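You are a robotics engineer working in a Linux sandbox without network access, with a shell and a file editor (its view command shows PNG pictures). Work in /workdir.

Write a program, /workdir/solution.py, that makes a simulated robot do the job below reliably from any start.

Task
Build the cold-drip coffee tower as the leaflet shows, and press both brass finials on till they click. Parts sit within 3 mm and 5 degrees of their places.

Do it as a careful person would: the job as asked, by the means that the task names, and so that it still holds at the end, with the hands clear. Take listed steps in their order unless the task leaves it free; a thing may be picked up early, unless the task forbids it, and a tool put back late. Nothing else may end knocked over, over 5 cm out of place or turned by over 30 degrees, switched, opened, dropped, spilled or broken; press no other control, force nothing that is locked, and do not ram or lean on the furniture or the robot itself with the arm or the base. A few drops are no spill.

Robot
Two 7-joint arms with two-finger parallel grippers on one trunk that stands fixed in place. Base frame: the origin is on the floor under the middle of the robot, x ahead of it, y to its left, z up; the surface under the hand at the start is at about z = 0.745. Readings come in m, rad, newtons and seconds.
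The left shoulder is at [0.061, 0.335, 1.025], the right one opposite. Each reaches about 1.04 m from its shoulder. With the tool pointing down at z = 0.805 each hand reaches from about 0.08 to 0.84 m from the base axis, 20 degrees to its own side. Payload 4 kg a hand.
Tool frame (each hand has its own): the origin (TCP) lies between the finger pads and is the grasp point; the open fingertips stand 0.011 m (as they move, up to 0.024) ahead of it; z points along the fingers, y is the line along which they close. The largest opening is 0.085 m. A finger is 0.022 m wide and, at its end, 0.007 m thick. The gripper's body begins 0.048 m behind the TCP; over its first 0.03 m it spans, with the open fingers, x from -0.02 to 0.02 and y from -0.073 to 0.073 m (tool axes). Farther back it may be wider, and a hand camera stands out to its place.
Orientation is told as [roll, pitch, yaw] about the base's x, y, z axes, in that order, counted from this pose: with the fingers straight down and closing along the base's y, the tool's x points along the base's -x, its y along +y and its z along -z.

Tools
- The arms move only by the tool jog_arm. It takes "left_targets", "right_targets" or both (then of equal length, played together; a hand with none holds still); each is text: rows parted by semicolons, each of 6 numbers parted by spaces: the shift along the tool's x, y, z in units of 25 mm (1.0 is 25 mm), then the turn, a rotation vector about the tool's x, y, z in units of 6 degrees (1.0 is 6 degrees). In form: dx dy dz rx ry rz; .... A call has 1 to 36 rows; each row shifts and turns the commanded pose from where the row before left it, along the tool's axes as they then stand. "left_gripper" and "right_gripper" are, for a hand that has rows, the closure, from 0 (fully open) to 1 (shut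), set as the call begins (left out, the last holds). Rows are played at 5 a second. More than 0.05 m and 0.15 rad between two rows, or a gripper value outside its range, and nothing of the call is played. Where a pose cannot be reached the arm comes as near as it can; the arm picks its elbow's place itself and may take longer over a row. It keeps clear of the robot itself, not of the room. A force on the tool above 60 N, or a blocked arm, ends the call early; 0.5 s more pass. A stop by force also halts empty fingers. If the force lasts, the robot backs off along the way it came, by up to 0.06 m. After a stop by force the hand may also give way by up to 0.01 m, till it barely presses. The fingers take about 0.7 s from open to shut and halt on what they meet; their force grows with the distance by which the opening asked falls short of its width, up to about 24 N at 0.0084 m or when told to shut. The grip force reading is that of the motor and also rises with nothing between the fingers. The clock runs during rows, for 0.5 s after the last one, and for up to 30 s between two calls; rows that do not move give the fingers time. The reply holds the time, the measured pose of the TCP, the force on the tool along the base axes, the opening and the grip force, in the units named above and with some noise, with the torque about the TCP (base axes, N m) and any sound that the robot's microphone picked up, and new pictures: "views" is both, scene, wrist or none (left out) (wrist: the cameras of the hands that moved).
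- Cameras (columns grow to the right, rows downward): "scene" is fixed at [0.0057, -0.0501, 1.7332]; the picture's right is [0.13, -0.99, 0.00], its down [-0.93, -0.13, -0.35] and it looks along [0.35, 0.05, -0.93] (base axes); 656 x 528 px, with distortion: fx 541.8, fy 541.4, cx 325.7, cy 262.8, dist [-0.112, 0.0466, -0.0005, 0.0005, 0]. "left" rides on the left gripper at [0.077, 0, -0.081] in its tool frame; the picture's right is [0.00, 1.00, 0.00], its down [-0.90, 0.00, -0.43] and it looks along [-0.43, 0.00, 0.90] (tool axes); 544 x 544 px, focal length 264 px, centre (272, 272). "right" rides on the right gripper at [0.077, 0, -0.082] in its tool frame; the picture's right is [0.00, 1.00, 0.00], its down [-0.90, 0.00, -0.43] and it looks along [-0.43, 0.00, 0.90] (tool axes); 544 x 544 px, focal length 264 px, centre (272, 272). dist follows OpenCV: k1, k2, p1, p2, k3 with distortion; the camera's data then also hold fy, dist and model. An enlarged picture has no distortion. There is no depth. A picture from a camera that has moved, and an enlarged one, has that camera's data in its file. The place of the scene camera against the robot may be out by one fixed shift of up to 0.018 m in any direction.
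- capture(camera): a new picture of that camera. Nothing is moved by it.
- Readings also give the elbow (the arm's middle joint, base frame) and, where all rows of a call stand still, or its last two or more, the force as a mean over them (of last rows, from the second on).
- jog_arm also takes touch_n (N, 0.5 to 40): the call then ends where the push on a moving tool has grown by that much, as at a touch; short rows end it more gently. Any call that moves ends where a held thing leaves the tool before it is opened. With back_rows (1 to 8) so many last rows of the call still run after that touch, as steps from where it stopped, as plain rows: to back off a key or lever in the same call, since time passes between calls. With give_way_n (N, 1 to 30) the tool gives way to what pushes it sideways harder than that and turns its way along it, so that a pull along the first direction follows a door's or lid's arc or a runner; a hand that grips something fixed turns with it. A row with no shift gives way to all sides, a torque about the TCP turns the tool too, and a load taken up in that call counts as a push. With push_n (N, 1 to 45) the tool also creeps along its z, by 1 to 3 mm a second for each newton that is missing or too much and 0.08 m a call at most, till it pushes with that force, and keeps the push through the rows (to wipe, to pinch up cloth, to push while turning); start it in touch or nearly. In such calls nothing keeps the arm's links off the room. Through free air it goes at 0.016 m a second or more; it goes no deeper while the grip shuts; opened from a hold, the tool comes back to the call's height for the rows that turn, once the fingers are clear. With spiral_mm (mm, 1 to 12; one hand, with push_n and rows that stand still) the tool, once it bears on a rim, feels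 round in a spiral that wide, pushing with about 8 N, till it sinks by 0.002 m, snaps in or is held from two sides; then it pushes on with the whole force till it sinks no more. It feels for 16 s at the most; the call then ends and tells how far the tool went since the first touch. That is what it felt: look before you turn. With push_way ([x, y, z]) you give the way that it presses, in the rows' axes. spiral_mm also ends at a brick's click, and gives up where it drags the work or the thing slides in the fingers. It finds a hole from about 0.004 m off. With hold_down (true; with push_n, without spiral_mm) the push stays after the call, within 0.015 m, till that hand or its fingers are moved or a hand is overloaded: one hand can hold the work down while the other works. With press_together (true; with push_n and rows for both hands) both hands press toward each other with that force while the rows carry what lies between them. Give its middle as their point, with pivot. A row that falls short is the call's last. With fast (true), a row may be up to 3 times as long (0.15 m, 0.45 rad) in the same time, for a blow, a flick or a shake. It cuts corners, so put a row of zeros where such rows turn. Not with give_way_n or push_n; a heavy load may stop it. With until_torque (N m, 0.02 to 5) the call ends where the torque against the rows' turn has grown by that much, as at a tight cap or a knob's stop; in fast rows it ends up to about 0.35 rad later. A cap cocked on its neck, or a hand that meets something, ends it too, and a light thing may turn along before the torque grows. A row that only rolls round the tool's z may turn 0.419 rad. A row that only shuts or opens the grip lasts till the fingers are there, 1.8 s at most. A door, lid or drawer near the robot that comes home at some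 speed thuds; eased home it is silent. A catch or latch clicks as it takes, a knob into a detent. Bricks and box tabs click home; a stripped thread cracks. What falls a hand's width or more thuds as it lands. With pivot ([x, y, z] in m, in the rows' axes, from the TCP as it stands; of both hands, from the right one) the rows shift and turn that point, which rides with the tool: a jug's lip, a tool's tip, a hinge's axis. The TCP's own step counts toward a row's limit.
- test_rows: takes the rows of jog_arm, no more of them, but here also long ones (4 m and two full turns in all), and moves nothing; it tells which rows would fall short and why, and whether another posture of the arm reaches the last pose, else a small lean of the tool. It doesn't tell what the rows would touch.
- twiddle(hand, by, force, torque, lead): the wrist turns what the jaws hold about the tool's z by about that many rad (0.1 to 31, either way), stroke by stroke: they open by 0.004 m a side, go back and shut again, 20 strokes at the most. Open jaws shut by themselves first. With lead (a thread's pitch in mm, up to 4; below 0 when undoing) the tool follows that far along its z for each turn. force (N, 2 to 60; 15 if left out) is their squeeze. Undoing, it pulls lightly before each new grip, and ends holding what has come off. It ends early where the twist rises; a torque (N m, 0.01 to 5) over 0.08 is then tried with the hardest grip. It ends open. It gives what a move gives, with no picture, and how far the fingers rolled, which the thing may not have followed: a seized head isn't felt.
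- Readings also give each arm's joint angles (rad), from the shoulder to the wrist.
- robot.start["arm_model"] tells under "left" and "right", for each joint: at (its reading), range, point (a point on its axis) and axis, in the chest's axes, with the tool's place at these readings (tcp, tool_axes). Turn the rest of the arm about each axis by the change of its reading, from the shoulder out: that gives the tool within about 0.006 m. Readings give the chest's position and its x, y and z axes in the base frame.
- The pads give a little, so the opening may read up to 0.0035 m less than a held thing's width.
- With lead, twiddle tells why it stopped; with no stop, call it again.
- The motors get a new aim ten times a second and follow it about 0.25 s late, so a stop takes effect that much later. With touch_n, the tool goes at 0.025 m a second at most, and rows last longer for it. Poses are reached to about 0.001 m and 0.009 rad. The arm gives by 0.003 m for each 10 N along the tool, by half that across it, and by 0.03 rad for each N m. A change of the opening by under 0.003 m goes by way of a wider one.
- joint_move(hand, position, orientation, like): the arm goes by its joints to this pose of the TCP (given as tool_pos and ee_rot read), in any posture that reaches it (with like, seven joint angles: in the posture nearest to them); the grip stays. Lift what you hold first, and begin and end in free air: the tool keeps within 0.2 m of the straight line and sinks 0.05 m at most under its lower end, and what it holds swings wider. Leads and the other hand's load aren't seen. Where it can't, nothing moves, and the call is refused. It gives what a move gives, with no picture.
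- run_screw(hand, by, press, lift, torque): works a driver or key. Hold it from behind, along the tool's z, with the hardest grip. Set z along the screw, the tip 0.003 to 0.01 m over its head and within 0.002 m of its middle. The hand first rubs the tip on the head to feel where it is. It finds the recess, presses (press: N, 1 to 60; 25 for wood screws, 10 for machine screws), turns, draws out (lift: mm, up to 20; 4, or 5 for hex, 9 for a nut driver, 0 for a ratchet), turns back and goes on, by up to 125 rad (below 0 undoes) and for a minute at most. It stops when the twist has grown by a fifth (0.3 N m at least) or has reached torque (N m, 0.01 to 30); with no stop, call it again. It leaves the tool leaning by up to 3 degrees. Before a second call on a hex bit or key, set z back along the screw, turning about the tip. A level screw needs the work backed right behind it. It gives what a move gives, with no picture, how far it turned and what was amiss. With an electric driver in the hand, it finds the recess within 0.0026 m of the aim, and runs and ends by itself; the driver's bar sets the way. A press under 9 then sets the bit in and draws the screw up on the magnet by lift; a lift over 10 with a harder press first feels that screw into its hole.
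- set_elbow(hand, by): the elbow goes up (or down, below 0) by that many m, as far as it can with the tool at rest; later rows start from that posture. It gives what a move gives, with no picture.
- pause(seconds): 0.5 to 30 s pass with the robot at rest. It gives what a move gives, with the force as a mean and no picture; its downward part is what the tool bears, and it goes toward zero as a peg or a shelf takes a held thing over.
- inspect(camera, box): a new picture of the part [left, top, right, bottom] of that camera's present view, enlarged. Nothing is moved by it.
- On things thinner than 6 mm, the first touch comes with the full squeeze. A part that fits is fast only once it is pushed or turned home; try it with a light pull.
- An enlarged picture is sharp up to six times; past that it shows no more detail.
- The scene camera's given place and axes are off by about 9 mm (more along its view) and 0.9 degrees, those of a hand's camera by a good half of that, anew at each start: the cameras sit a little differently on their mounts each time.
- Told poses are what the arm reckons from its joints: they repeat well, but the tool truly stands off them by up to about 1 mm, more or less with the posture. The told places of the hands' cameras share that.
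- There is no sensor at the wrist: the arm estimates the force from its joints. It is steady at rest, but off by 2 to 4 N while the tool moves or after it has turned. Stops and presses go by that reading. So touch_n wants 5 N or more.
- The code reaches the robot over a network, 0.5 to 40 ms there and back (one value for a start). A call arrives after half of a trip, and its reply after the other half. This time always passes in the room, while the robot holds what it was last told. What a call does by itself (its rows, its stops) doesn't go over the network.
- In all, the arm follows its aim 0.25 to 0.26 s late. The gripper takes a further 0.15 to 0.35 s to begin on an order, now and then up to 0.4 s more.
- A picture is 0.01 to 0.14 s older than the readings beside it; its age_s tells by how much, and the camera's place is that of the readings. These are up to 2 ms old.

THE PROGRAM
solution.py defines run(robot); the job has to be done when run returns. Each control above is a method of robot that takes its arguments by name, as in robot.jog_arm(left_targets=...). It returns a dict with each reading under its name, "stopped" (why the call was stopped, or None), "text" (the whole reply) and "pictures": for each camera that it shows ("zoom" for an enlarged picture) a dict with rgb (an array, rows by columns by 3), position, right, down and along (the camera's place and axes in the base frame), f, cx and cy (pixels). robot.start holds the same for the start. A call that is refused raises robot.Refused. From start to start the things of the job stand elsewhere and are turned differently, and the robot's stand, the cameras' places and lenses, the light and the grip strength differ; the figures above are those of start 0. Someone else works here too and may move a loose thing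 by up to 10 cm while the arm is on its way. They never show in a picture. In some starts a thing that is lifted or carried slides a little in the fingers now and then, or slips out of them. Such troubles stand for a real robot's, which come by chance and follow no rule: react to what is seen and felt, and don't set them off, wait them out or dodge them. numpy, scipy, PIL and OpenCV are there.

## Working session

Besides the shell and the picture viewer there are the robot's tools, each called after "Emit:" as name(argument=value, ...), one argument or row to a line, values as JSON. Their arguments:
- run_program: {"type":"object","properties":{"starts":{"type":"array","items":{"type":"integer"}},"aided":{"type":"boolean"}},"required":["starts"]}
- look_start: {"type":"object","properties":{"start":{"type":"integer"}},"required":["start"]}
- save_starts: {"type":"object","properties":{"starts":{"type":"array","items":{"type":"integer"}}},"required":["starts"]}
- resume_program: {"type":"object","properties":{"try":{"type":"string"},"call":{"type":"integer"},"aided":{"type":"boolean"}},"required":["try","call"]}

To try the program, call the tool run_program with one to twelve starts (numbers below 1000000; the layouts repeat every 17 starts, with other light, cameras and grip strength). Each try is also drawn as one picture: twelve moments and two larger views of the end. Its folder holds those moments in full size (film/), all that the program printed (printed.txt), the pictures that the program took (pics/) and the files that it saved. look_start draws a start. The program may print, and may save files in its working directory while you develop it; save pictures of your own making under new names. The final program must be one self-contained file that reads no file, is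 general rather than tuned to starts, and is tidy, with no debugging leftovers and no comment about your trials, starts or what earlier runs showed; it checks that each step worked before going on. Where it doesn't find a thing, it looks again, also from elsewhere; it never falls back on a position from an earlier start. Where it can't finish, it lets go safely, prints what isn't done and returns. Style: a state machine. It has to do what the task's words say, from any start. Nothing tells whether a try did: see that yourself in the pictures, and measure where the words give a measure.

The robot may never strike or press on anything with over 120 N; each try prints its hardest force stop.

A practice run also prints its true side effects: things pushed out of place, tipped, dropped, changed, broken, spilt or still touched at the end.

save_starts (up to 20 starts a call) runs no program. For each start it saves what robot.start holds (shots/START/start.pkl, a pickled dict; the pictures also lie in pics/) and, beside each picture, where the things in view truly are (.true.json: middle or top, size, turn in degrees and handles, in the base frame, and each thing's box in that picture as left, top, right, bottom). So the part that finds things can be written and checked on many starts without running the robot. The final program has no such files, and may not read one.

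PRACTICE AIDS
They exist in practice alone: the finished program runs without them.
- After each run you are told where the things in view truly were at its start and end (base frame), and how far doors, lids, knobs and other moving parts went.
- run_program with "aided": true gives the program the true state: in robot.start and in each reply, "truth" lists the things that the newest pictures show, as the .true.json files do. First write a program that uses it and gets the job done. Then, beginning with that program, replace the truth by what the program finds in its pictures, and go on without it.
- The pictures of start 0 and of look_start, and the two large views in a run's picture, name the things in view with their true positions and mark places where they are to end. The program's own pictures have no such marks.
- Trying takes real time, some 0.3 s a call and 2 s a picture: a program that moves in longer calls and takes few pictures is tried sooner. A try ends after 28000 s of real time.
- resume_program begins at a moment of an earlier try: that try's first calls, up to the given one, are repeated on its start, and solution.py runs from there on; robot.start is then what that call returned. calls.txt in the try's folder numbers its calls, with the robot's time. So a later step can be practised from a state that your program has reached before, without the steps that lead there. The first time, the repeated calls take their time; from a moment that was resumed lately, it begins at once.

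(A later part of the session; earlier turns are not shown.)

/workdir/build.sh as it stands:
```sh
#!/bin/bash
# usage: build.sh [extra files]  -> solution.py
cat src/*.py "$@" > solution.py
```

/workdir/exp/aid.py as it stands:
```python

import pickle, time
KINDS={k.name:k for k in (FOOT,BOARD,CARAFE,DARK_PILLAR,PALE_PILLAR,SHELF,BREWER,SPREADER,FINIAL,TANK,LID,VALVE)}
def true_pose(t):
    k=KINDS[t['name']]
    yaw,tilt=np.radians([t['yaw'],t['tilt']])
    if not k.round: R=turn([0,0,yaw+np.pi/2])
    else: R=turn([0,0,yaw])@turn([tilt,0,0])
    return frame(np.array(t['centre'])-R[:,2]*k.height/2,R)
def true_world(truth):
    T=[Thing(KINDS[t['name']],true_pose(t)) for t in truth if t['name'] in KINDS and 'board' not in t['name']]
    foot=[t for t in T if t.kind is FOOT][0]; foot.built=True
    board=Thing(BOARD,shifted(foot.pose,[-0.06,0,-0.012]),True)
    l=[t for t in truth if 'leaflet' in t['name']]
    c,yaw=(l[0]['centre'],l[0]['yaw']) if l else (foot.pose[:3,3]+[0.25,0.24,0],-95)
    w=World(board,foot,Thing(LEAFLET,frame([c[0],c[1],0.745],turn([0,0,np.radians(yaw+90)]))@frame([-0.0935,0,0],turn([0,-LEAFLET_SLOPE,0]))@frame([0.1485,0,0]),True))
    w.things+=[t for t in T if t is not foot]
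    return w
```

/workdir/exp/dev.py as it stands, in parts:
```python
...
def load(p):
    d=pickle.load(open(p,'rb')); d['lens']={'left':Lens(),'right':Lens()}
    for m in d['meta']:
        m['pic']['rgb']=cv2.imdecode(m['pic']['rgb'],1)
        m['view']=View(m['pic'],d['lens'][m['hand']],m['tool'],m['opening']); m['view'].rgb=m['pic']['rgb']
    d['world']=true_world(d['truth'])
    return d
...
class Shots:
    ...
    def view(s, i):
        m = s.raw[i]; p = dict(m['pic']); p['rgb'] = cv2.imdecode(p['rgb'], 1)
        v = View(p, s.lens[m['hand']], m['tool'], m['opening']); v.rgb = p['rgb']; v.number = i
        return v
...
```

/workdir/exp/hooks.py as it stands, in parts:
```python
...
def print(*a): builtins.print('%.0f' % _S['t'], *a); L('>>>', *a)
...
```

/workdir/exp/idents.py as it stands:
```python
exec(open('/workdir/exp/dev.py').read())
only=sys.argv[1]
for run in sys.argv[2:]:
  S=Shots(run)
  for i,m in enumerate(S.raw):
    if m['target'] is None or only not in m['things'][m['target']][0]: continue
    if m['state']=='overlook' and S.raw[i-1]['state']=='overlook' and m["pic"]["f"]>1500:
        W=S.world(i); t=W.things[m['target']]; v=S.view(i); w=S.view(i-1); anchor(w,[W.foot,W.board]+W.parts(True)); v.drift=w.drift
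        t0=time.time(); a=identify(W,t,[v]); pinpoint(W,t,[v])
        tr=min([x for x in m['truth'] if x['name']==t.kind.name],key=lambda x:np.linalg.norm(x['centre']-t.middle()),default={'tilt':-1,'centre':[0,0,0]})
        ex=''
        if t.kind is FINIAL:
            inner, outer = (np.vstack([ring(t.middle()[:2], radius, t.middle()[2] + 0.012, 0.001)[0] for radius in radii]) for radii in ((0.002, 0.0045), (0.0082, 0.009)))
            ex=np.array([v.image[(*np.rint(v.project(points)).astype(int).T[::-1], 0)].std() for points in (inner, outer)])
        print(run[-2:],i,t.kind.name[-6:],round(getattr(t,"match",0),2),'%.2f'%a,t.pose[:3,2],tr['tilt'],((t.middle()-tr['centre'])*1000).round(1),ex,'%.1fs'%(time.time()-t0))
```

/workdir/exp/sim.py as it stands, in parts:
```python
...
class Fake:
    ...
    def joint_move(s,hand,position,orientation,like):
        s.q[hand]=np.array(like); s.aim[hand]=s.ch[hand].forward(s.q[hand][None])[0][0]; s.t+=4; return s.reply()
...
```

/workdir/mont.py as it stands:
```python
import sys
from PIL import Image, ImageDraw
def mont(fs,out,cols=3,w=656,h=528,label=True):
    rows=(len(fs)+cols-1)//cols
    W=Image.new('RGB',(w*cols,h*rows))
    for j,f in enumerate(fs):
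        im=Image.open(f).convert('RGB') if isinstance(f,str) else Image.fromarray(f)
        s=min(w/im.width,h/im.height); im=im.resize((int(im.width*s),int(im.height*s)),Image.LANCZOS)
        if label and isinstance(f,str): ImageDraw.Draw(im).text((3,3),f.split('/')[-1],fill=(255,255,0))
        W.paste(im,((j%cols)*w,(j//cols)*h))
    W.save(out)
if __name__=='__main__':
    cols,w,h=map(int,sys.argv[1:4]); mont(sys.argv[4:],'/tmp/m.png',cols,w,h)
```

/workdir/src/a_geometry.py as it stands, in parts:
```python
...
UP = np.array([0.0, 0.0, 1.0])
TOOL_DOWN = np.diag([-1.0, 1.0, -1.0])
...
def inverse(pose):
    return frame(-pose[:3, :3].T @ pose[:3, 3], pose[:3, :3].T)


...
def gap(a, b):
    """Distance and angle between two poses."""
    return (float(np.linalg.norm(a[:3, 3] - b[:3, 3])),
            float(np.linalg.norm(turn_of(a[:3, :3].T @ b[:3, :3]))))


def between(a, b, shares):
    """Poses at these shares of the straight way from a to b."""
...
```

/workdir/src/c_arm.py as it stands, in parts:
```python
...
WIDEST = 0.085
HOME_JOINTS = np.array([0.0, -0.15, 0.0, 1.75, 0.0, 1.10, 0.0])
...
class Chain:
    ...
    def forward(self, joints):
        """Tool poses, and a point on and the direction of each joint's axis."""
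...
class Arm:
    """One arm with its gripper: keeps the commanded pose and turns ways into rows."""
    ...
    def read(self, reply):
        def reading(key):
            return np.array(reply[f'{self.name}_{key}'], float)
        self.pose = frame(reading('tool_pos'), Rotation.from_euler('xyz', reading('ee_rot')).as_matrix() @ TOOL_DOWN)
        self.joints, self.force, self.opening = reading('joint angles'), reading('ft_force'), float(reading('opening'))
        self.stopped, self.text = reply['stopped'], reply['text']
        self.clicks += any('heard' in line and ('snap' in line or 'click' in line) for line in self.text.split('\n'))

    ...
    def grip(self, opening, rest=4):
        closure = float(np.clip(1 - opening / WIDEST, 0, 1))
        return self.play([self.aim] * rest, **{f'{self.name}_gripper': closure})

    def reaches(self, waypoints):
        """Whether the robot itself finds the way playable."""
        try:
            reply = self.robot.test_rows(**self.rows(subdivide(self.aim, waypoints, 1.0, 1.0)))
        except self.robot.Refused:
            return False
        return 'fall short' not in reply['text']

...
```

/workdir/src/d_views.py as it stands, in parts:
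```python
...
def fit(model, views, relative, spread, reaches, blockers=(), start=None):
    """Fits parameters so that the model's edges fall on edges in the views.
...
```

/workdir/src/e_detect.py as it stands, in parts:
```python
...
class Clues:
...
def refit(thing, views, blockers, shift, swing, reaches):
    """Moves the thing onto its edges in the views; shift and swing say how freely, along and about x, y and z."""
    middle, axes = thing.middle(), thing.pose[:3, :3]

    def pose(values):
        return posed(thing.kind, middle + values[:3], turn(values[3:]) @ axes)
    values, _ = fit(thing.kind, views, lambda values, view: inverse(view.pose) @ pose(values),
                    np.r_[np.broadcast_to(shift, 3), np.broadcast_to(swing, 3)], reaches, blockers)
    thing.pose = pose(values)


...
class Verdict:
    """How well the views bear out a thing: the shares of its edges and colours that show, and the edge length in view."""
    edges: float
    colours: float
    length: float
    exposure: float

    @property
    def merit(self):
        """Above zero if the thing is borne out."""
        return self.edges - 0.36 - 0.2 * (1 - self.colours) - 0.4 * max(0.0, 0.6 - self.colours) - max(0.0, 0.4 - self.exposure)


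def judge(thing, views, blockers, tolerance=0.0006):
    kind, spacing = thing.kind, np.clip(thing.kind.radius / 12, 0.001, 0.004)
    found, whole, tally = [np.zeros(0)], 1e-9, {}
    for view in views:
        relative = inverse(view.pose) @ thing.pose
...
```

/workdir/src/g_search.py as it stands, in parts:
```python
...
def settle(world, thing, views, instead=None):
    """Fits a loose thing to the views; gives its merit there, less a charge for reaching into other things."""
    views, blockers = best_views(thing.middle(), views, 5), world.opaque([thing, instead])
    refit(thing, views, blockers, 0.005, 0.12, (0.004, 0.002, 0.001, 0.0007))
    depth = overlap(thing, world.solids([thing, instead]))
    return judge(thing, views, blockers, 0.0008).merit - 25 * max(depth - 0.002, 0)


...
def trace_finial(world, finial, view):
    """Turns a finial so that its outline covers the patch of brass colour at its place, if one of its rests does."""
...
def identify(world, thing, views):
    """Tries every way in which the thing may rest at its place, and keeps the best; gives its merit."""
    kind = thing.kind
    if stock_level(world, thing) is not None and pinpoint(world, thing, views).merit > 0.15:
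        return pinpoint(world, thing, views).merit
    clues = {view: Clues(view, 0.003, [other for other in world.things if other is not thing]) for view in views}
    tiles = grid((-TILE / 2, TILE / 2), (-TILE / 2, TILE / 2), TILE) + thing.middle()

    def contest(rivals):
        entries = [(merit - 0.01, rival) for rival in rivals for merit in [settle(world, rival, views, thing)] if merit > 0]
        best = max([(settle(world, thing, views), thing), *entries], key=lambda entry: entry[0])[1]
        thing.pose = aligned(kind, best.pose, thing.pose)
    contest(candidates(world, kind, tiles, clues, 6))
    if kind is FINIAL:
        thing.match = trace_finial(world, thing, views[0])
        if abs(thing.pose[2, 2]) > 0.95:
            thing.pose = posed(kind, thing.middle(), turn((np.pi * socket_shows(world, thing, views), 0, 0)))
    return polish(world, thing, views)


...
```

View /tmp/m.png

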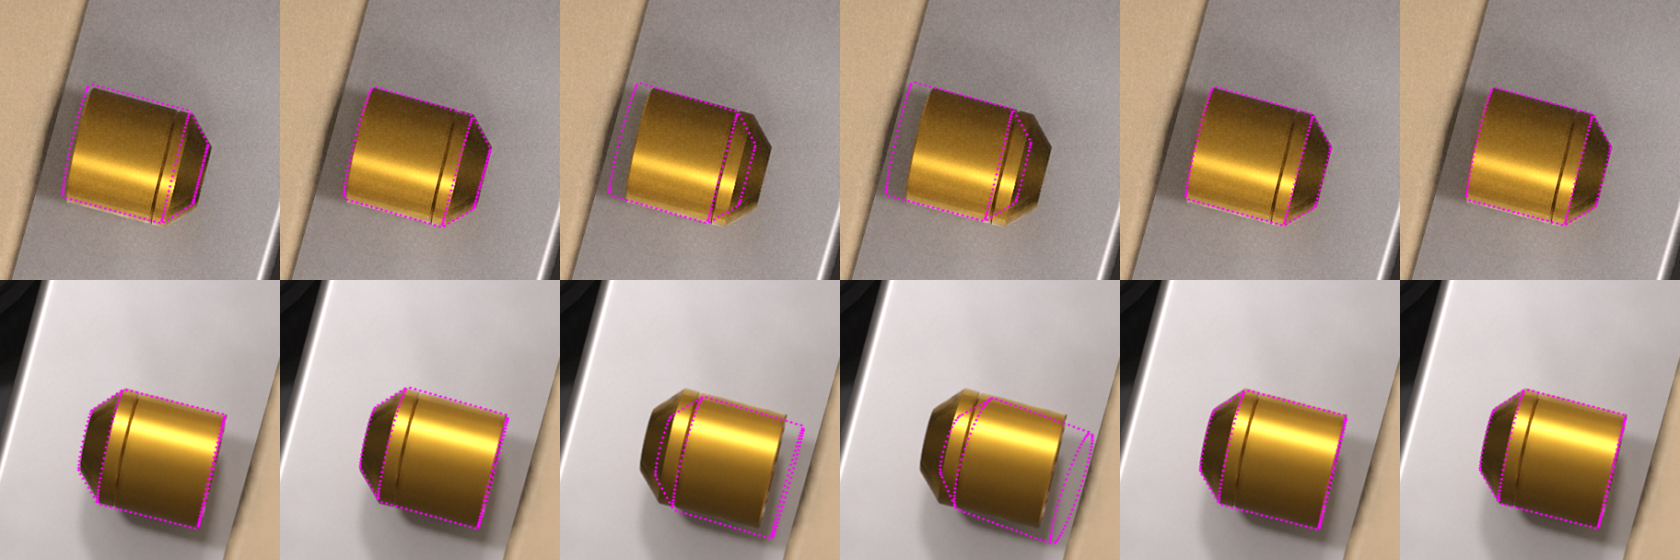

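```bash
cd /workdir && python3 - <<'P'
s=open('src/e_detect.py').read()
s=s.replace('''    values, _ = fit(thing.kind, views, lambda values, view: inverse(view.pose) @ pose(values),
                    np.r_[np.broadcast_to(shift, 3), np.broadcast_to(swing, 3)], reaches, blockers)
    thing.pose = pose(values)
''','''    fits = [fit(thing.kind, views, lambda values, view: inverse(view.pose) @ pose(values),
                np.r_[np.broadcast_to(shift, 3), np.broadcast_to(swing, 3)], stages, blockers) for stages in (reaches, reaches[-2:])]
    thing.pose = pose(fits[fits[1][1] > fits[0][1] + 0.03][0])
''')
s=s.replace('''how freely, along and about x, y and z."""''','''how freely, along and about x, y and z.

    Wide reaches may be drawn to the wrong edges, so the finest ones are also tried alone.
    """''')
s=s.replace('''    @property
    def merit(self):
        """Above zero if the thing is borne out."""
        return self.edges - 0.36 - 0.2 * (1 - self.colours) - 0.4 * max(0.0, 0.6 - self.colours) - max(0.0, 0.4 - self.exposure)
''','''    @property
    def likeness(self):
        """Above zero if what shows at the place looks like the thing."""
        return self.edges - 0.36 - 0.2 * (1 - self.colours) - 0.4 * max(0.0, 0.6 - self.colours)

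    @property
    def merit(self):
        """Above zero if enough of it shows, too."""
        return self.likeness - max(0.0, 0.4 - self.exposure)
''')
open('src/e_detect.py','w').write(s)
s=open('src/g_search.py').read()
s=s.replace('''        thing.match = trace_finial(world, thing, views[0])
''','''        thing.match = trace_finial(world, thing, views[0])
        settle(world, thing, views)
''')
open('src/g_search.py','w').write(s)
P
python3 exp/idents.py finial 014_start17 015_start21 016_start33 016_start47 016_start48 017_start64 017_start50 017_start26 017_start24; grep -h "misfit" runs/01[4-7]*/log.txt | awk '{print $3,$4,$5}' | sort | uniq -c | sort -rn | head -3; awk '$1>=400 && $1<=490' runs/017_start50/log.txt | cut -c1-200;  awk '$1>=810 && $1<=900' runs/017_start50/log.txt | cut -c1-200; awk '$1>=1160 && $1<=1290' runs/017_start50/log.txt | cut -c1-200
```

```text
17 75 finial 0.92 0.57 [-0. -0.  1.] 0 [2.  2.2 0.7] [0.01 0.11] 1.3s
17 81 finial 0.92 0.51 [-0. -0.  1.] 0 [2.4 1.9 0.7] [0.01 0.14] 1.9s
21 95 finial 0.89 0.56 [-0.  0.  1.] 0 [ 0.9 -0.1  0.4] [0.02 0.09] 1.4s
33 76 finial 0.9 0.56 [-0. -0.  1.] 0 [-0.5 -1.3  0.8] [0.02 0.1 ] 1.4s
33 82 finial 0.94 0.49 [-1.    0.09  0.  ] 89 [-0.3 -1.1  0.1] [0.33 0.41] 2.0s
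47 75 finial 0.92 0.54 [-0.  0. -1.] 180 [0.2 0.6 0.5] [0.09 0.04] 1.9s
47 96 finial 0.92 0.55 [-0.  0. -1.] 180 [0.7 0.8 0.5] [0.08 0.04] 1.8s
47 117 finial 0.9 0.55 [-0.  0.  1.] 0 [0.8 0.9 0.5] [0.01 0.15] 1.6s
47 123 finial 0.92 0.54 [-0.  0. -1.] 180 [0.8 0.6 0.5] [0.08 0.04] 1.6s
47 144 finial 0.92 0.55 [-0.  0. -1.] -1 [ 566.3 -142.6  757.5] [0.08 0.04] 1.4s
47 165 finial 0.92 0.54 [-0.  0. -1.] -1 [ 564.8 -141.   757.5] [0.08 0.04] 1.5s
47 186 finial 0.92 0.55 [-0.  0. -1.] 180 [1.  0.5 0.5] [0.09 0.04] 1.3s
47 207 finial 0.93 0.53 [ 0.  0. -1.] 180 [0.5 0.4 0.5] [0.08 0.04] 1.0s
48 87 finial 0.91 0.54 [-0. -0.  1.] 0 [ 1.1 -0.2  0.3] [0.01 0.16] 1.5s
48 93 finial 0.93 0.51 [ 0. -0.  1.] 0 [-0.6 -0.6  0.3] [0.02 0.17] 1.5s
64 117 finial 0.93 0.54 [ 0.  0. -1.] 180 [ 0.2 -0.6  0.7] [0.09 0.03] 1.2s
64 119 finial 0.9 0.55 [-0.  0.  1.] 0 [0.5 0.  0.7] [0.01 0.13] 1.0s
64 125 finial 0.92 0.54 [ 0.  0. -1.] 180 [ 0.1 -0.6  0.7] [0.08 0.02] 1.3s
64 130 finial 0.95 0.56 [-0.51 -0.86 -0.  ] 90 [ 0.9 -1.2  0.2] [0.3  0.37] 1.8s
50 97 finial 0.9 0.60 [-0.  0.  1.] 0 [-0.2 -1.   0.5] [0.01 0.1 ] 1.7s
50 103 finial 0.95 0.58 [-1.   0.1  0. ] 89 [ 0.  -0.4  0. ] [0.29 0.34] 1.4s
50 108 finial 0.94 0.57 [-1.    0.08  0.  ] 89 [-0.5 -1.1 -0.2] [0.29 0.37] 2.3s
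50 135 finial 0.95 0.53 [-1.    0.09  0.  ] 89 [-0.4 -1.7  0. ] [0.36 0.4 ] 2.1s
50 137 finial 0.95 0.58 [-1.    0.09 -0.  ] 89 [-0.6 -0.9  0. ] [0.31 0.35] 1.4s
26 75 finial 0.9 0.58 [-0.  0.  1.] 0 [-0.   0.3  0.1] [0.01 0.08] 1.6s
26 81 finial 0.97 0.51 [-1.   -0.02 -0.  ] 90 [-1.   0.9 -0.9] [0.29 0.37] 2.2s
26 83 finial 0.94 0.55 [-1.   -0.03  0.  ] 90 [-0.7  1.1 -0.6] [0.38 0.41] 2.3s
26 85 finial 0.97 0.52 [-1.   -0.02 -0.  ] 90 [-1.1  0.6 -0.9] [0.28 0.37] 2.0s
26 87 finial 0.94 0.55 [-1.   -0.03  0.  ] 90 [-0.7  1.2 -0.6] [0.37 0.41] 2.1s
26 89 finial 0.97 0.51 [-1.   -0.02 -0.  ] 90 [-0.9  0.8 -0.9] [0.28 0.36] 1.8s
26 91 finial 0.94 0.55 [-1.   -0.03  0.  ] 90 [-0.7  1.2 -0.6] [0.37 0.4 ] 2.0s
26 93 finial 0.95 0.55 [-1.   -0.02  0.  ] 90 [-0.5  1.3 -0.6] [0.38 0.4 ] 1.4s
24 81 finial 0.91 0.55 [ 0. -0.  1.] 0 [ 1.2 -0.6  0.9] [0.01 0.17] 1.0s
     20 long dark pillar
     18 short pale pillar
     12 short brew cylinder
  403   misfit short brew cylinder [51] 0.35 [0.4 0.8 1.1] 0.4 err [-0.6 -0.1  0.5] tilt 0/0
  403 PLAN 5 drip spreader [0.503, 0.363, 0.77] left (0.0, True) cost 5.4 29/0 -74/0 bearers 1 cpu 4 call 250
  416   identify #53 0.52 tilt 0
  416   confirm True [-0.7  0.4 -0. ] err [-0.8  0.3  0. ] tilt 0/0
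  422   identify #54 0.53 tilt 1
  422   confirm True [-0.7  0.4 -0. ] err [-0.8  0.3  0. ] tilt 0/0
  435 >>> Setback: it found no way there; nothing moved
  435 RECOVER call 268
  435 PUT_BACK call 268
  439   gauge #55 slid [-0.7 -0.1  0.2] 0.5 deg drift [0.1 0.1 0.4] to go [  0.5  -0.6 -39.6] err [-1.7 -0.3  0.3] tilt 1/0
  441   gauge #56 slid [ 0.1 -0.1  0.1] 0.0 deg drift [-0.   0.3  0.2] to go [  0.   -0.  -20.1] err [-0.9 -0.  -0.2] tilt 0/0
  447   down [0.4 0.6 0.6] F [0.6 0.6 2.7] open 13.6 
  451 PLAN 5 drip spreader [0.502, 0.363, 0.77] left (7.5, True) cost 5.6 -74/7 -74/7 bearers 1 cpu 4 call 278
  462   identify #58 0.53 tilt 0
  462   confirm True [ 1.   0.5 -0. ] err [-0.8 -0.3  0. ] tilt 0/0
  467   identify #59 0.55 tilt 1
  467   confirm True [1.  0.5 0. ] err [-0.8 -0.3  0. ] tilt 0/0
  485    STOP jog_arm stopped in row 6 (left hand): the held thing left the tool; the commanded pose is now the measured one
  485     heard: thud
  485 >>> Setback: the left arm was stopped on its way: stopped in row 6 (left hand): the held thing left the tool; the commanded pose is now the measured one
  485 RECOVER call 296
  813   misfit brass finial [101] 0.34 [-0.6 -0.2  1. ] 0.1 err [ 0.3 -0.1  0. ] tilt 0/0
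  813 PLAN 10 brass finial [0.213, -0.21, 0.756] right (97.5, False) cost 15.2 -132/12 90/97 bearers 2 cpu 2 call 494
  828   identify #103 0.58 tilt 90
  828   confirm True [0.3 1.1 0. ] err [ 0.  -0.4 -0.5] tilt 90/89
  836   identify #104 0.50 tilt 90
  836   confirm True [0.3 1.1 0. ] err [ 0.  -0.4 -0.4] tilt 90/89
  854   escape right
  854 >>> Setback: it found no way there; nothing moved
  854 RECOVER call 515
  854 PUT_BACK call 515
  858   gauge #105 slid [-0.2 -0.1  0.7] 0.5 deg drift [-0.1  0.7 -0.3] to go [  2.   -1.3 -40.2] err [-1.1  0.2  0. ] tilt 89/89
  860   gauge #106 slid [ 0.1 -0.1  0.3] 0.0 deg drift [ 0.2  1.3 -0.2] to go [ -0.4  -0.7 -19.1] err [-1.9  0.   0.9] tilt 90/90
  866   down [-0.6  1.   0.9] F [-1.3  1.3  1.1] open 22.0 
  870 PLAN 10 brass finial [0.213, -0.208, 0.756] left (75.0, False) cost 17.5 -5/15 15/75 bearers 2 cpu 2 call 525
  892   identify #108 0.55 tilt 85
  892   confirm True [ 0.4 -0.7  0.5] err [-0.5 -1.1  0. ] tilt 90/89
  898   identify #109 0.06 tilt 113
  898   confirm False [  2.   -2.  -12.4] err [  1.   -2.4 -12.8] tilt 115/89
  898 >>> Setback: no grasp reaches the brass finial
  898 RECOVER call 541
 1163     heard: snap
 1163   down [-0.2  0.4  1.2] F [-0.5  0.7  0.6] open 22.0 
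 1163 PRESS call 700
 1167   misfit brass finial [141] 0.69 [-0.6  1.9  2.1] 0.2 err [-0.5 -0.1  0. ] tilt 0/0
 1167 PLAN 11 tall water tank [0.382, -0.455, 0.775] right (82.5, True) cost 11.2 95/7 120/82 bearers 1 cpu 3 call 704
 1186   identify #143 0.40 tilt 90
 1186   confirm True [-0.7 -0.4  0. ] err [ 1.  -2.   0.3] tilt 90/90
 1199   identify #144 0.32 tilt 90
 1199   confirm True [-0.7 -0.4  0.1] err [ 1.  -2.   0.3] tilt 90/90
 1215 >>> Setback: it found no way there; nothing moved
 1215 RECOVER call 730
 1215 PUT_BACK call 730
 1218 >>> Setback: it found no way there; nothing moved
 1218 RECOVER call 732
 1242   down [  -1.9 -256.  -219.8] F [ 0.5 -1.3  0.7] open 59.6 
 1258   escape right
 1283   misfit brass finial [145, 146, 147, 148] 0.21 [-0.5 -0.4  0.6] 0.5 err [-0.5 -0.1  0. ] tilt 0/0
 1283   misfit brass finial [145, 146, 147, 148] 0.18 [-0.7  0.1  0.5] 0.4 err [ 0.3 -0.1  0. ] tilt 0/0
 1283   misfit drip spreader [145, 146, 147, 148] 0.36 [ 1.1 -0.9  0.6] 0.6 err [-0.6 -0.1  0.5] tilt 0/0
 1283   misfit carafe [145, 146, 147, 148] 0.18 [ 0.6 -0.1  0.5] 0.4 err [-0.6 -0.1  1. ] tilt 0/0
 1283 SURVEY call 758
```

```bash
cd /workdir && head -c 600 runs/017_start50/calls.txt; echo; grep -n "joint_move" runs/017_start50/calls.txt | cut -c1-120 | head -30
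```

```text
1 1.2 s jog_arm
2 9.2 s joint_move
3 10.4 s jog_arm
4 11.5 s jog_arm
5 19.6 s joint_move
6 20.7 s jog_arm
7 22.6 s jog_arm
8 22.7 s inspect
9 25.9 s jog_arm
10 27.9 s jog_arm
11 27.9 s inspect
12 30.9 s jog_arm
13 30.9 s inspect
14 31.0 s inspect
15 33.3 s test_rows
16 35.1 s jog_arm
17 35.1 s inspect
18 35.3 s test_rows
19 37.2 s jog_arm
20 38.9 s jog_arm
21 40.1 s jog_arm
22 40.1 s inspect
23 40.3 s test_rows
24 42.1 s jog_arm
25 43.8 s jog_arm
26 43.8 s inspect
27 44.0 s test_rows
28 45.8 s jog_arm
29 47.6 s jog_arm
30 47.6 s inspect
31 48.4 s test_rows
32 50.5 s jog_arm
33 50.5 s inspect
3
2:2 9.2 s joint_move
5:5 19.6 s joint_move
50:50 72.4 s joint_move
84:84 138.4 s joint_move
216:216 348.5 s joint_move
301:301 495.7 s joint_move
313:313 508.6 s joint_move
344:344 540.5 s joint_move
387:387 631.6 s joint_move
438:438 715.6 s joint_move
529:529 883.1 s joint_move
558:558 949.8 s joint_move
569:569 963.0 s joint_move
589:589 983.1 s joint_move
616:616 1038.8 s joint_move
627:627 1051.5 s joint_move
647:647 1071.5 s joint_move
690:690 1146.7 s joint_move
740:740 1264.4 s joint_move
751:751 1276.7 s joint_move
762:762 1289.8 s joint_move
782:782 1310.0 s joint_move
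815:815 1371.3 s joint_move
885:885 1500.3 s joint_move
926:926 1564.3 s joint_move
```

```bash
cd /workdir && cat > /tmp/a.py <<'P'
exec(open('/workdir/exp/dev.py').read())
S=Shots('017_start50')
for i in (52,53,54,55,56,57,59,102,104,105,106,107,109,142,144,145):
    m=S.raw[i]; print(i,m['hand'],m['state'],'%.0f'%m['t'],m['joints'],m['tool'][:3,3])
st=pickle.load(open('shots/16/start.pkl','rb'))
for h in('left','right'): print(np.array(st['arm_model'][h]['range']).T)
P
python3 /tmp/a.py; sed -n '255,272p;505,518p;720,742p' runs/017_start50/calls.txt
```

```text
52 left overlook 416 [ 2.56 -0.28  2.41  2.03  0.41  0.81 -0.92] [0.45 0.33 0.94]
53 left overlook 416 [ 2.56 -0.28  2.41  2.03  0.41  0.81 -0.92] [0.45 0.33 0.94]
54 left approach 422 [ 2.59 -0.63  2.5   1.82  0.49  0.85 -0.84] [0.5  0.36 0.85]
55 left seat 439 [ 2.57 -0.68  2.46  1.84  0.57  0.83 -0.92] [0.5  0.36 0.83]
56 left seat 441 [ 2.59 -0.71  2.49  1.86  0.61  0.77 -0.96] [0.5  0.36 0.81]
57 left overlook 462 [ 1.97 -0.84  1.72  1.76  0.72  1.21  0.91] [0.48 0.42 0.94]
59 left approach 467 [ 2.19 -0.91  1.9   1.86  0.88  1.03  0.7 ] [0.5  0.37 0.85]
102 right overlook 828 [-0.89 -0.39 -1.5   2.11 -0.26  1.15 -1.96] [ 0.21 -0.15  0.96]
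104 right approach 836 [-1.85 -0.44 -2.31  2.34 -0.37  0.74 -0.28] [ 0.22 -0.19  0.84]
105 right seat 858 [-1.87 -0.49 -2.32  2.4  -0.46  0.67 -0.18] [ 0.21 -0.2   0.82]
106 right seat 860 [-1.95 -0.55 -2.4   2.42 -0.54  0.58 -0.1 ] [ 0.21 -0.2   0.8 ]
107 left overlook 892 [ 1.06  0.72 -0.54  1.29  0.37  1.23 -1.52] [ 0.18 -0.2   0.93]
109 left approach 898 [ 1.26  0.79 -0.37  1.5   0.65  0.96 -1.82] [ 0.19 -0.21  0.84]
142 right overlook 1186 [ 0.02  0.26  0.59  1.94 -0.17  0.99  2.31] [ 0.38 -0.49  0.95]
144 right approach 1199 [ 0.24  0.74  1.18  2.05 -0.86  1.09 -0.07] [ 0.38 -0.48  0.84]
145 left recover 1268 [ 0.32 -0.07  0.89  2.12 -0.81  1.39  2.07] [0.36 0.26 1.1 ]
[[-3.05 -2.2  -3.05  0.03 -3.05 -2.04 -3.05]
 [ 3.05  2.2   3.05  2.53  3.05  2.04  3.05]]
[[-3.05 -2.2  -3.05  0.03 -3.05 -2.04 -3.05]
 [ 3.05  2.2   3.05  2.53  3.05  2.04  3.05]]
255 414.1 s jog_arm
256 416.2 s jog_arm
257 416.3 s inspect
258 416.5 s inspect
259 419.1 s jog_arm
260 419.4 s test_rows
261 421.5 s jog_arm
262 421.5 s inspect
263 426.4 s jog_arm
264 428.3 s jog_arm
265 430.0 s jog_arm
266 431.3 s test_rows
267 433.0 s jog_arm
268 434.9 s jog_arm
269 435.2 s test_rows
270 437.3 s jog_arm
271 439.0 s jog_arm
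272 439.1 s inspect
505 828.1 s inspect
506 828.5 s inspect
507 831.4 s jog_arm
508 832.1 s test_rows
509 833.8 s jog_arm
510 836.0 s jog_arm
511 836.0 s inspect
512 843.5 s jog_arm
513 845.6 s jog_arm
514 847.3 s jog_arm
515 854.2 s jog_arm
516 854.8 s test_rows
517 856.5 s jog_arm
518 857.7 s jog_arm
720 1195.4 s jog_arm
721 1197.1 s jog_arm
722 1198.7 s jog_arm
723 1198.7 s inspect
724 1203.9 s jog_arm
725 1205.9 s jog_arm
726 1207.6 s jog_arm
727 1210.4 s test_rows
728 1212.1 s jog_arm
729 1214.0 s jog_arm
730 1215.3 s jog_arm
731 1216.4 s test_rows
732 1217.6 s jog_arm
733 1225.3 s jog_arm
734 1233.1 s jog_arm
735 1240.8 s jog_arm
736 1242.4 s jog_arm
737 1244.2 s jog_arm
738 1247.5 s jog_arm
739 1257.8 s jog_arm
740 1264.4 s joint_move
741 1264.7 s test_rows
742 1266.5 s jog_arm
```

```bash
cd /workdir && cat > exp/jm.py <<'P'


def run(robot):
    np.set_printoptions(precision=2, suppress=True, linewidth=200)
    st = robot.start
    print(st['text'][:1500])
    name = 'left' if st['left_opening'] < 0.08 and st['left_grip_force'] > 5 else 'right'
    import pickle
    s0 = pickle.load(open('/workdir/shots/16/start.pkl', 'rb')) if False else None
    q = np.array(st[name + '_joint angles'])
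    pos, rot = list(st[name + '_tool_pos']), list(st[name + '_ee_rot'])
    print(name, q, pos, rot, 'arm_model' in st)
    def attempt(label, position, like):
        try:
            r = robot.joint_move(hand=name, position=[float(v) for v in position], orientation=rot, like=[float(v) for v in like])
            print(label, 'OK', r['time_s'], np.array(r[name + '_joint angles']), r[name + '_tool_pos'], r['stopped'])
            return np.array(r[name + '_joint angles'])
        except robot.Refused as e:
            print(label, 'refused', e)
    for share in (1, 1, 0.75, 0.5, 0.25):
        if attempt('share %.2f' % share, pos, q + share * (HOME_JOINTS - q)) is not None:
            break
    for share in (1, 1):
        attempt('again', pos, HOME_JOINTS)
    attempt('higher', np.array(pos) + UP * 0.1, HOME_JOINTS)
P
./build.sh exp/jm.py
```

```text
(no output)
```

Emit:
resume_program(
  try="017_start50",
  call=268,
  aided=true,
)

```text
start 50: the program ran to its end; ended at 436 s after 8 calls; force stops 0; side effects: tower spreader is still touched; picture: runs/018_start50/film.png
truly, at the start (base frame, m): carafe middle [0.28, 0.324, 0.807], turned -154.0 degrees; long dark pillar middle [0.49, 0.245, 0.832], turned -90.0 degrees; short pale pillar middle [0.49, -0.135, 0.82], turned -90.0 degrees; tower shelf middle [0.285, 0.15, 0.774], turned -90.0 degrees; long dark pillar middle [0.49, 0.185, 0.832], turned -90.0 degrees; short pale pillar middle [0.49, -0.195, 0.82], turned -90.0 degrees; tower shelf middle [0.285, -0.1, 0.774], turned -90.0 degrees; short brew cylinder middle [0.423, 0.44, 0.77], turned -1.0 degrees; drip spreader middle [0.503, 0.363, 0.77], turned 102.0 degrees; tall water tank middle [0.38, -0.453, 0.775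], turned 5.0 degrees; tank lid middle [0.306, -0.344, 0.761], turned -56.0 degrees; drip valve rod middle [0.285, -0.265, 0.816], turned -90.0 degrees; brass finial middle [0.213, -0.208, 0.756], turned -95.0 degrees; brass finial middle [0.353, -0.091, 0.769], turned 174.0 degrees; drip tower leaflet middle [0.689, 0.242, 0.878], turned -95.0 degrees; slate foot middle [0.445, 0.025, 0.775], turned -90.0 degrees
truly, at the end (base frame, m): carafe middle [0.446, 0.025, 0.827], turned -20.0 degrees; long dark pillar middle [0.445, -0.05, 0.852], turned 0.0 degrees; short pale pillar middle [0.49, -0.135, 0.82], turned -90.0 degrees; tower shelf middle [0.446, 0.026, 0.907], turned -90.0 degrees; long dark pillar middle [0.445, 0.1, 0.852], turned 90.0 degrees; short pale pillar middle [0.49, -0.195, 0.82], turned -90.0 degrees; tower shelf middle [0.285, -0.1, 0.774], turned -90.0 degrees; short brew cylinder middle [0.446, 0.025, 0.925], turned 176.0 degrees; drip spreader middle [0.455, 0.328, 1.131], turned 74.0 degrees; tall water tank middle [0.38, -0.453, 0.775], turned 5.0 degrees; tank lid middle [0.306, -0.344, 0.761], turned -56.0 degrees; drip valve rod middle [0.285, -0.265, 0.816], turned -90.0 degrees; brass finial middle [0.213, -0.208, 0.756], turned -95.0 degrees; brass finial middle [0.353, -0.091, 0.769], turned 174.0 degrees; drip tower leaflet middle [0.689, 0.242, 0.878], turned -95.0 degrees
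time_s: 434.9
left_tool_pos: [0.4434, 0.3285, 1.1522]
left_ee_rot: [0.003, 0.438, -3.137]
left_ft_force: [-0.3, 1.0, -2.1]
left_mean force: [-0.39, 0.94, -1.33]
left_wrist_torque: [-0.11, -0.1, -0.15]
left_opening: 0.0136
left_grip_force: 32.0
left_joint angles: [2.1, 0.269, 2.452, 1.766, -0.337, 1.176, 0.396]
left_elbow: [0.016, 0.2219, 1.4289]
right_tool_pos: [0.4435, -0.3287, 1.152]
right_ee_rot: [0.0, 0.441, -3.136]
right_ft_force: [2.3, -0.7, 0.7]
right_mean force: [2.23, -0.72, 0.53]
right_wrist_torque: [0.02, 0.39, 0.05]
right_opening: 0.068
right_grip_force: 0.0
right_joint angles: [-0.037, -0.148, -0.026, 1.749, -0.012, 1.101, 0.017]
right_elbow: [-0.0031, -0.3328, 1.4412]
left joints allow a turn about the tool's z of: [2.793, -4.189]
chest position: [-0.0001, -0.0, 1.0249]
chest axes: [[1.0, 0.0, 0.0], [0.0, 1.0, 0.0], [0.0, 0.0, 1.0]]
left [ 2.1   0.27  2.45  1.77 -0.34  1.18  0.4 ] [0.4434, 0.3285, 1.1522] [0.003, 0.438, -3.137] True
share 1.00 refused it found no way there; nothing moved
share 1.00 refused it found no way there; nothing moved
share 0.75 refused it found no way there; nothing moved
share 0.50 refused it found no way there; nothing moved
share 0.25 OK 436.0 [ 2.04  0.29  2.42  1.77 -0.37  1.19  0.43] [0.4434, 0.3285, 1.1522] None
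again refused it found no way there; nothing moved
again refused it found no way there; nothing moved
higher refused it found no way there; nothing moved
```

```bash
cd /workdir && cat > exp/jm.py <<'P'


def run(robot):
    np.set_printoptions(precision=2, suppress=True, linewidth=200)
    st = robot.start
    name = 'left'
    arm = Arm(robot, name)
    def attempt(label, pose, like):
        rot = Rotation.from_matrix(pose[:3, :3] @ TOOL_DOWN).as_euler('xyz').tolist()
        try:
            k = {} if like is None else dict(like=[float(v) for v in like])
            r = robot.joint_move(hand=name, position=pose[:3, 3].tolist(), orientation=rot, **k)
            arm.read(r); arm.aim = arm.pose
            print(label, 'OK', r['time_s'], arm.joints, r[name + '_tool_pos'], r['stopped'], arm.opening)
            return True
        except robot.Refused as e:
            print(label, 'refused')
    def path(a, b):
        tools = arm.chain.forward(a + np.linspace(0, 1, 11)[:, None] * (b - a))[0]
        line = between(tools[0], tools[-1], np.linspace(0, 1, 11))
        return 'stray %.3f sink %.3f turn %.2f' % (np.linalg.norm(tools[:, :3, 3] - line[:, :3, 3], axis=1).max(), tools[[0, -1], 2, 3].min() - tools[:, 2, 3].min(), max(gap(t, l)[1] for t, l in zip(tools, line)))
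    q0 = arm.joints.copy()
    print(path(q0, HOME_JOINTS))
    for share in (0.25, 0.5, 0.75, 1.0):
        q = q0 + share * (HOME_JOINTS - q0)
        attempt('piece %.2f %s %s' % (share, q, path(arm.joints, q)), arm.chain.forward(q[None])[0][0], q)
    if np.abs(arm.joints - HOME_JOINTS).max() > 0.2:
        arm.grip(WIDEST, 8)
        attempt('empty ' + path(arm.joints, HOME_JOINTS), arm.home, HOME_JOINTS)
P
./build.sh exp/jm.py
```

```text
(no output)
```

Emit:
resume_program(
  try="017_start50",
  call=268,
)

```text
start 50: the program ran to its end; ended at 444 s after 4 calls; force stops 0; side effects: tower spreader is still touched; picture: runs/019_start50/film.png
truly, at the start (base frame, m): carafe middle [0.28, 0.324, 0.807], turned -154.0 degrees; long dark pillar middle [0.49, 0.245, 0.832], turned -90.0 degrees; short pale pillar middle [0.49, -0.135, 0.82], turned -90.0 degrees; tower shelf middle [0.285, 0.15, 0.774], turned -90.0 degrees; long dark pillar middle [0.49, 0.185, 0.832], turned -90.0 degrees; short pale pillar middle [0.49, -0.195, 0.82], turned -90.0 degrees; tower shelf middle [0.285, -0.1, 0.774], turned -90.0 degrees; short brew cylinder middle [0.423, 0.44, 0.77], turned -1.0 degrees; drip spreader middle [0.503, 0.363, 0.77], turned 102.0 degrees; tall water tank middle [0.38, -0.453, 0.775], turned 5.0 degrees; tank lid middle [0.306, -0.344, 0.761], turned -56.0 degrees; drip valve rod middle [0.285, -0.265, 0.816], turned -90.0 degrees; brass finial middle [0.213, -0.208, 0.756], turned -95.0 degrees; brass finial middle [0.353, -0.091, 0.769], turned 174.0 degrees; drip tower leaflet middle [0.689, 0.242, 0.878], turned -95.0 degrees; slate foot middle [0.445, 0.025, 0.775], turned -90.0 degrees
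truly, at the end (base frame, m): carafe middle [0.446, 0.025, 0.827], turned -20.0 degrees; long dark pillar middle [0.445, -0.05, 0.852], turned 0.0 degrees; short pale pillar middle [0.49, -0.135, 0.82], turned -90.0 degrees; tower shelf middle [0.446, 0.026, 0.907], turned -90.0 degrees; long dark pillar middle [0.445, 0.1, 0.852], turned 90.0 degrees; short pale pillar middle [0.49, -0.195, 0.82], turned -90.0 degrees; tower shelf middle [0.285, -0.1, 0.774], turned -90.0 degrees; short brew cylinder middle [0.446, 0.025, 0.925], turned 176.0 degrees; drip spreader middle [0.455, 0.328, 1.13], turned 75.0 degrees; tall water tank middle [0.38, -0.453, 0.775], turned 5.0 degrees; tank lid middle [0.306, -0.344, 0.761], turned -56.0 degrees; drip valve rod middle [0.285, -0.265, 0.816], turned -90.0 degrees; brass finial middle [0.213, -0.208, 0.756], turned -95.0 degrees; brass finial middle [0.353, -0.091, 0.769], turned 174.0 degrees; drip tower leaflet middle [0.689, 0.242, 0.878], turned -95.0 degrees
stray 0.076 sink 0.072 turn 0.21
piece 0.25 [ 1.58  0.16  1.84  1.76 -0.25  1.16  0.3 ] stray 0.005 sink 0.000 turn 0.02 OK 437.2 [ 1.57  0.18  1.85  1.76 -0.27  1.16  0.32] [0.459, 0.3367, 1.0951] None 0.0136
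piece 0.50 [ 1.05  0.06  1.23  1.76 -0.17  1.14  0.2 ] stray 0.007 sink 0.001 turn 0.02 OK 439.4 [ 1.08  0.06  1.26  1.76 -0.17  1.14  0.2 ] [0.4616, 0.3411, 1.0798] None 0.0136
piece 0.75 [ 0.52 -0.05  0.61  1.75 -0.08  1.12  0.1 ] stray 0.005 sink 0.000 turn 0.02 OK 441.8 [ 0.55 -0.05  0.63  1.76 -0.08  1.11  0.09] [0.456, 0.34, 1.1061] None 0.0136
piece 1.00 [ 0.   -0.15  0.    1.75  0.    1.1   0.  ] stray 0.002 sink 0.000 turn 0.01 OK 444.0 [ 0.01 -0.15  0.01  1.75 -0.    1.1   0.  ] [0.4432, 0.3288, 1.1522] None 0.0136
```

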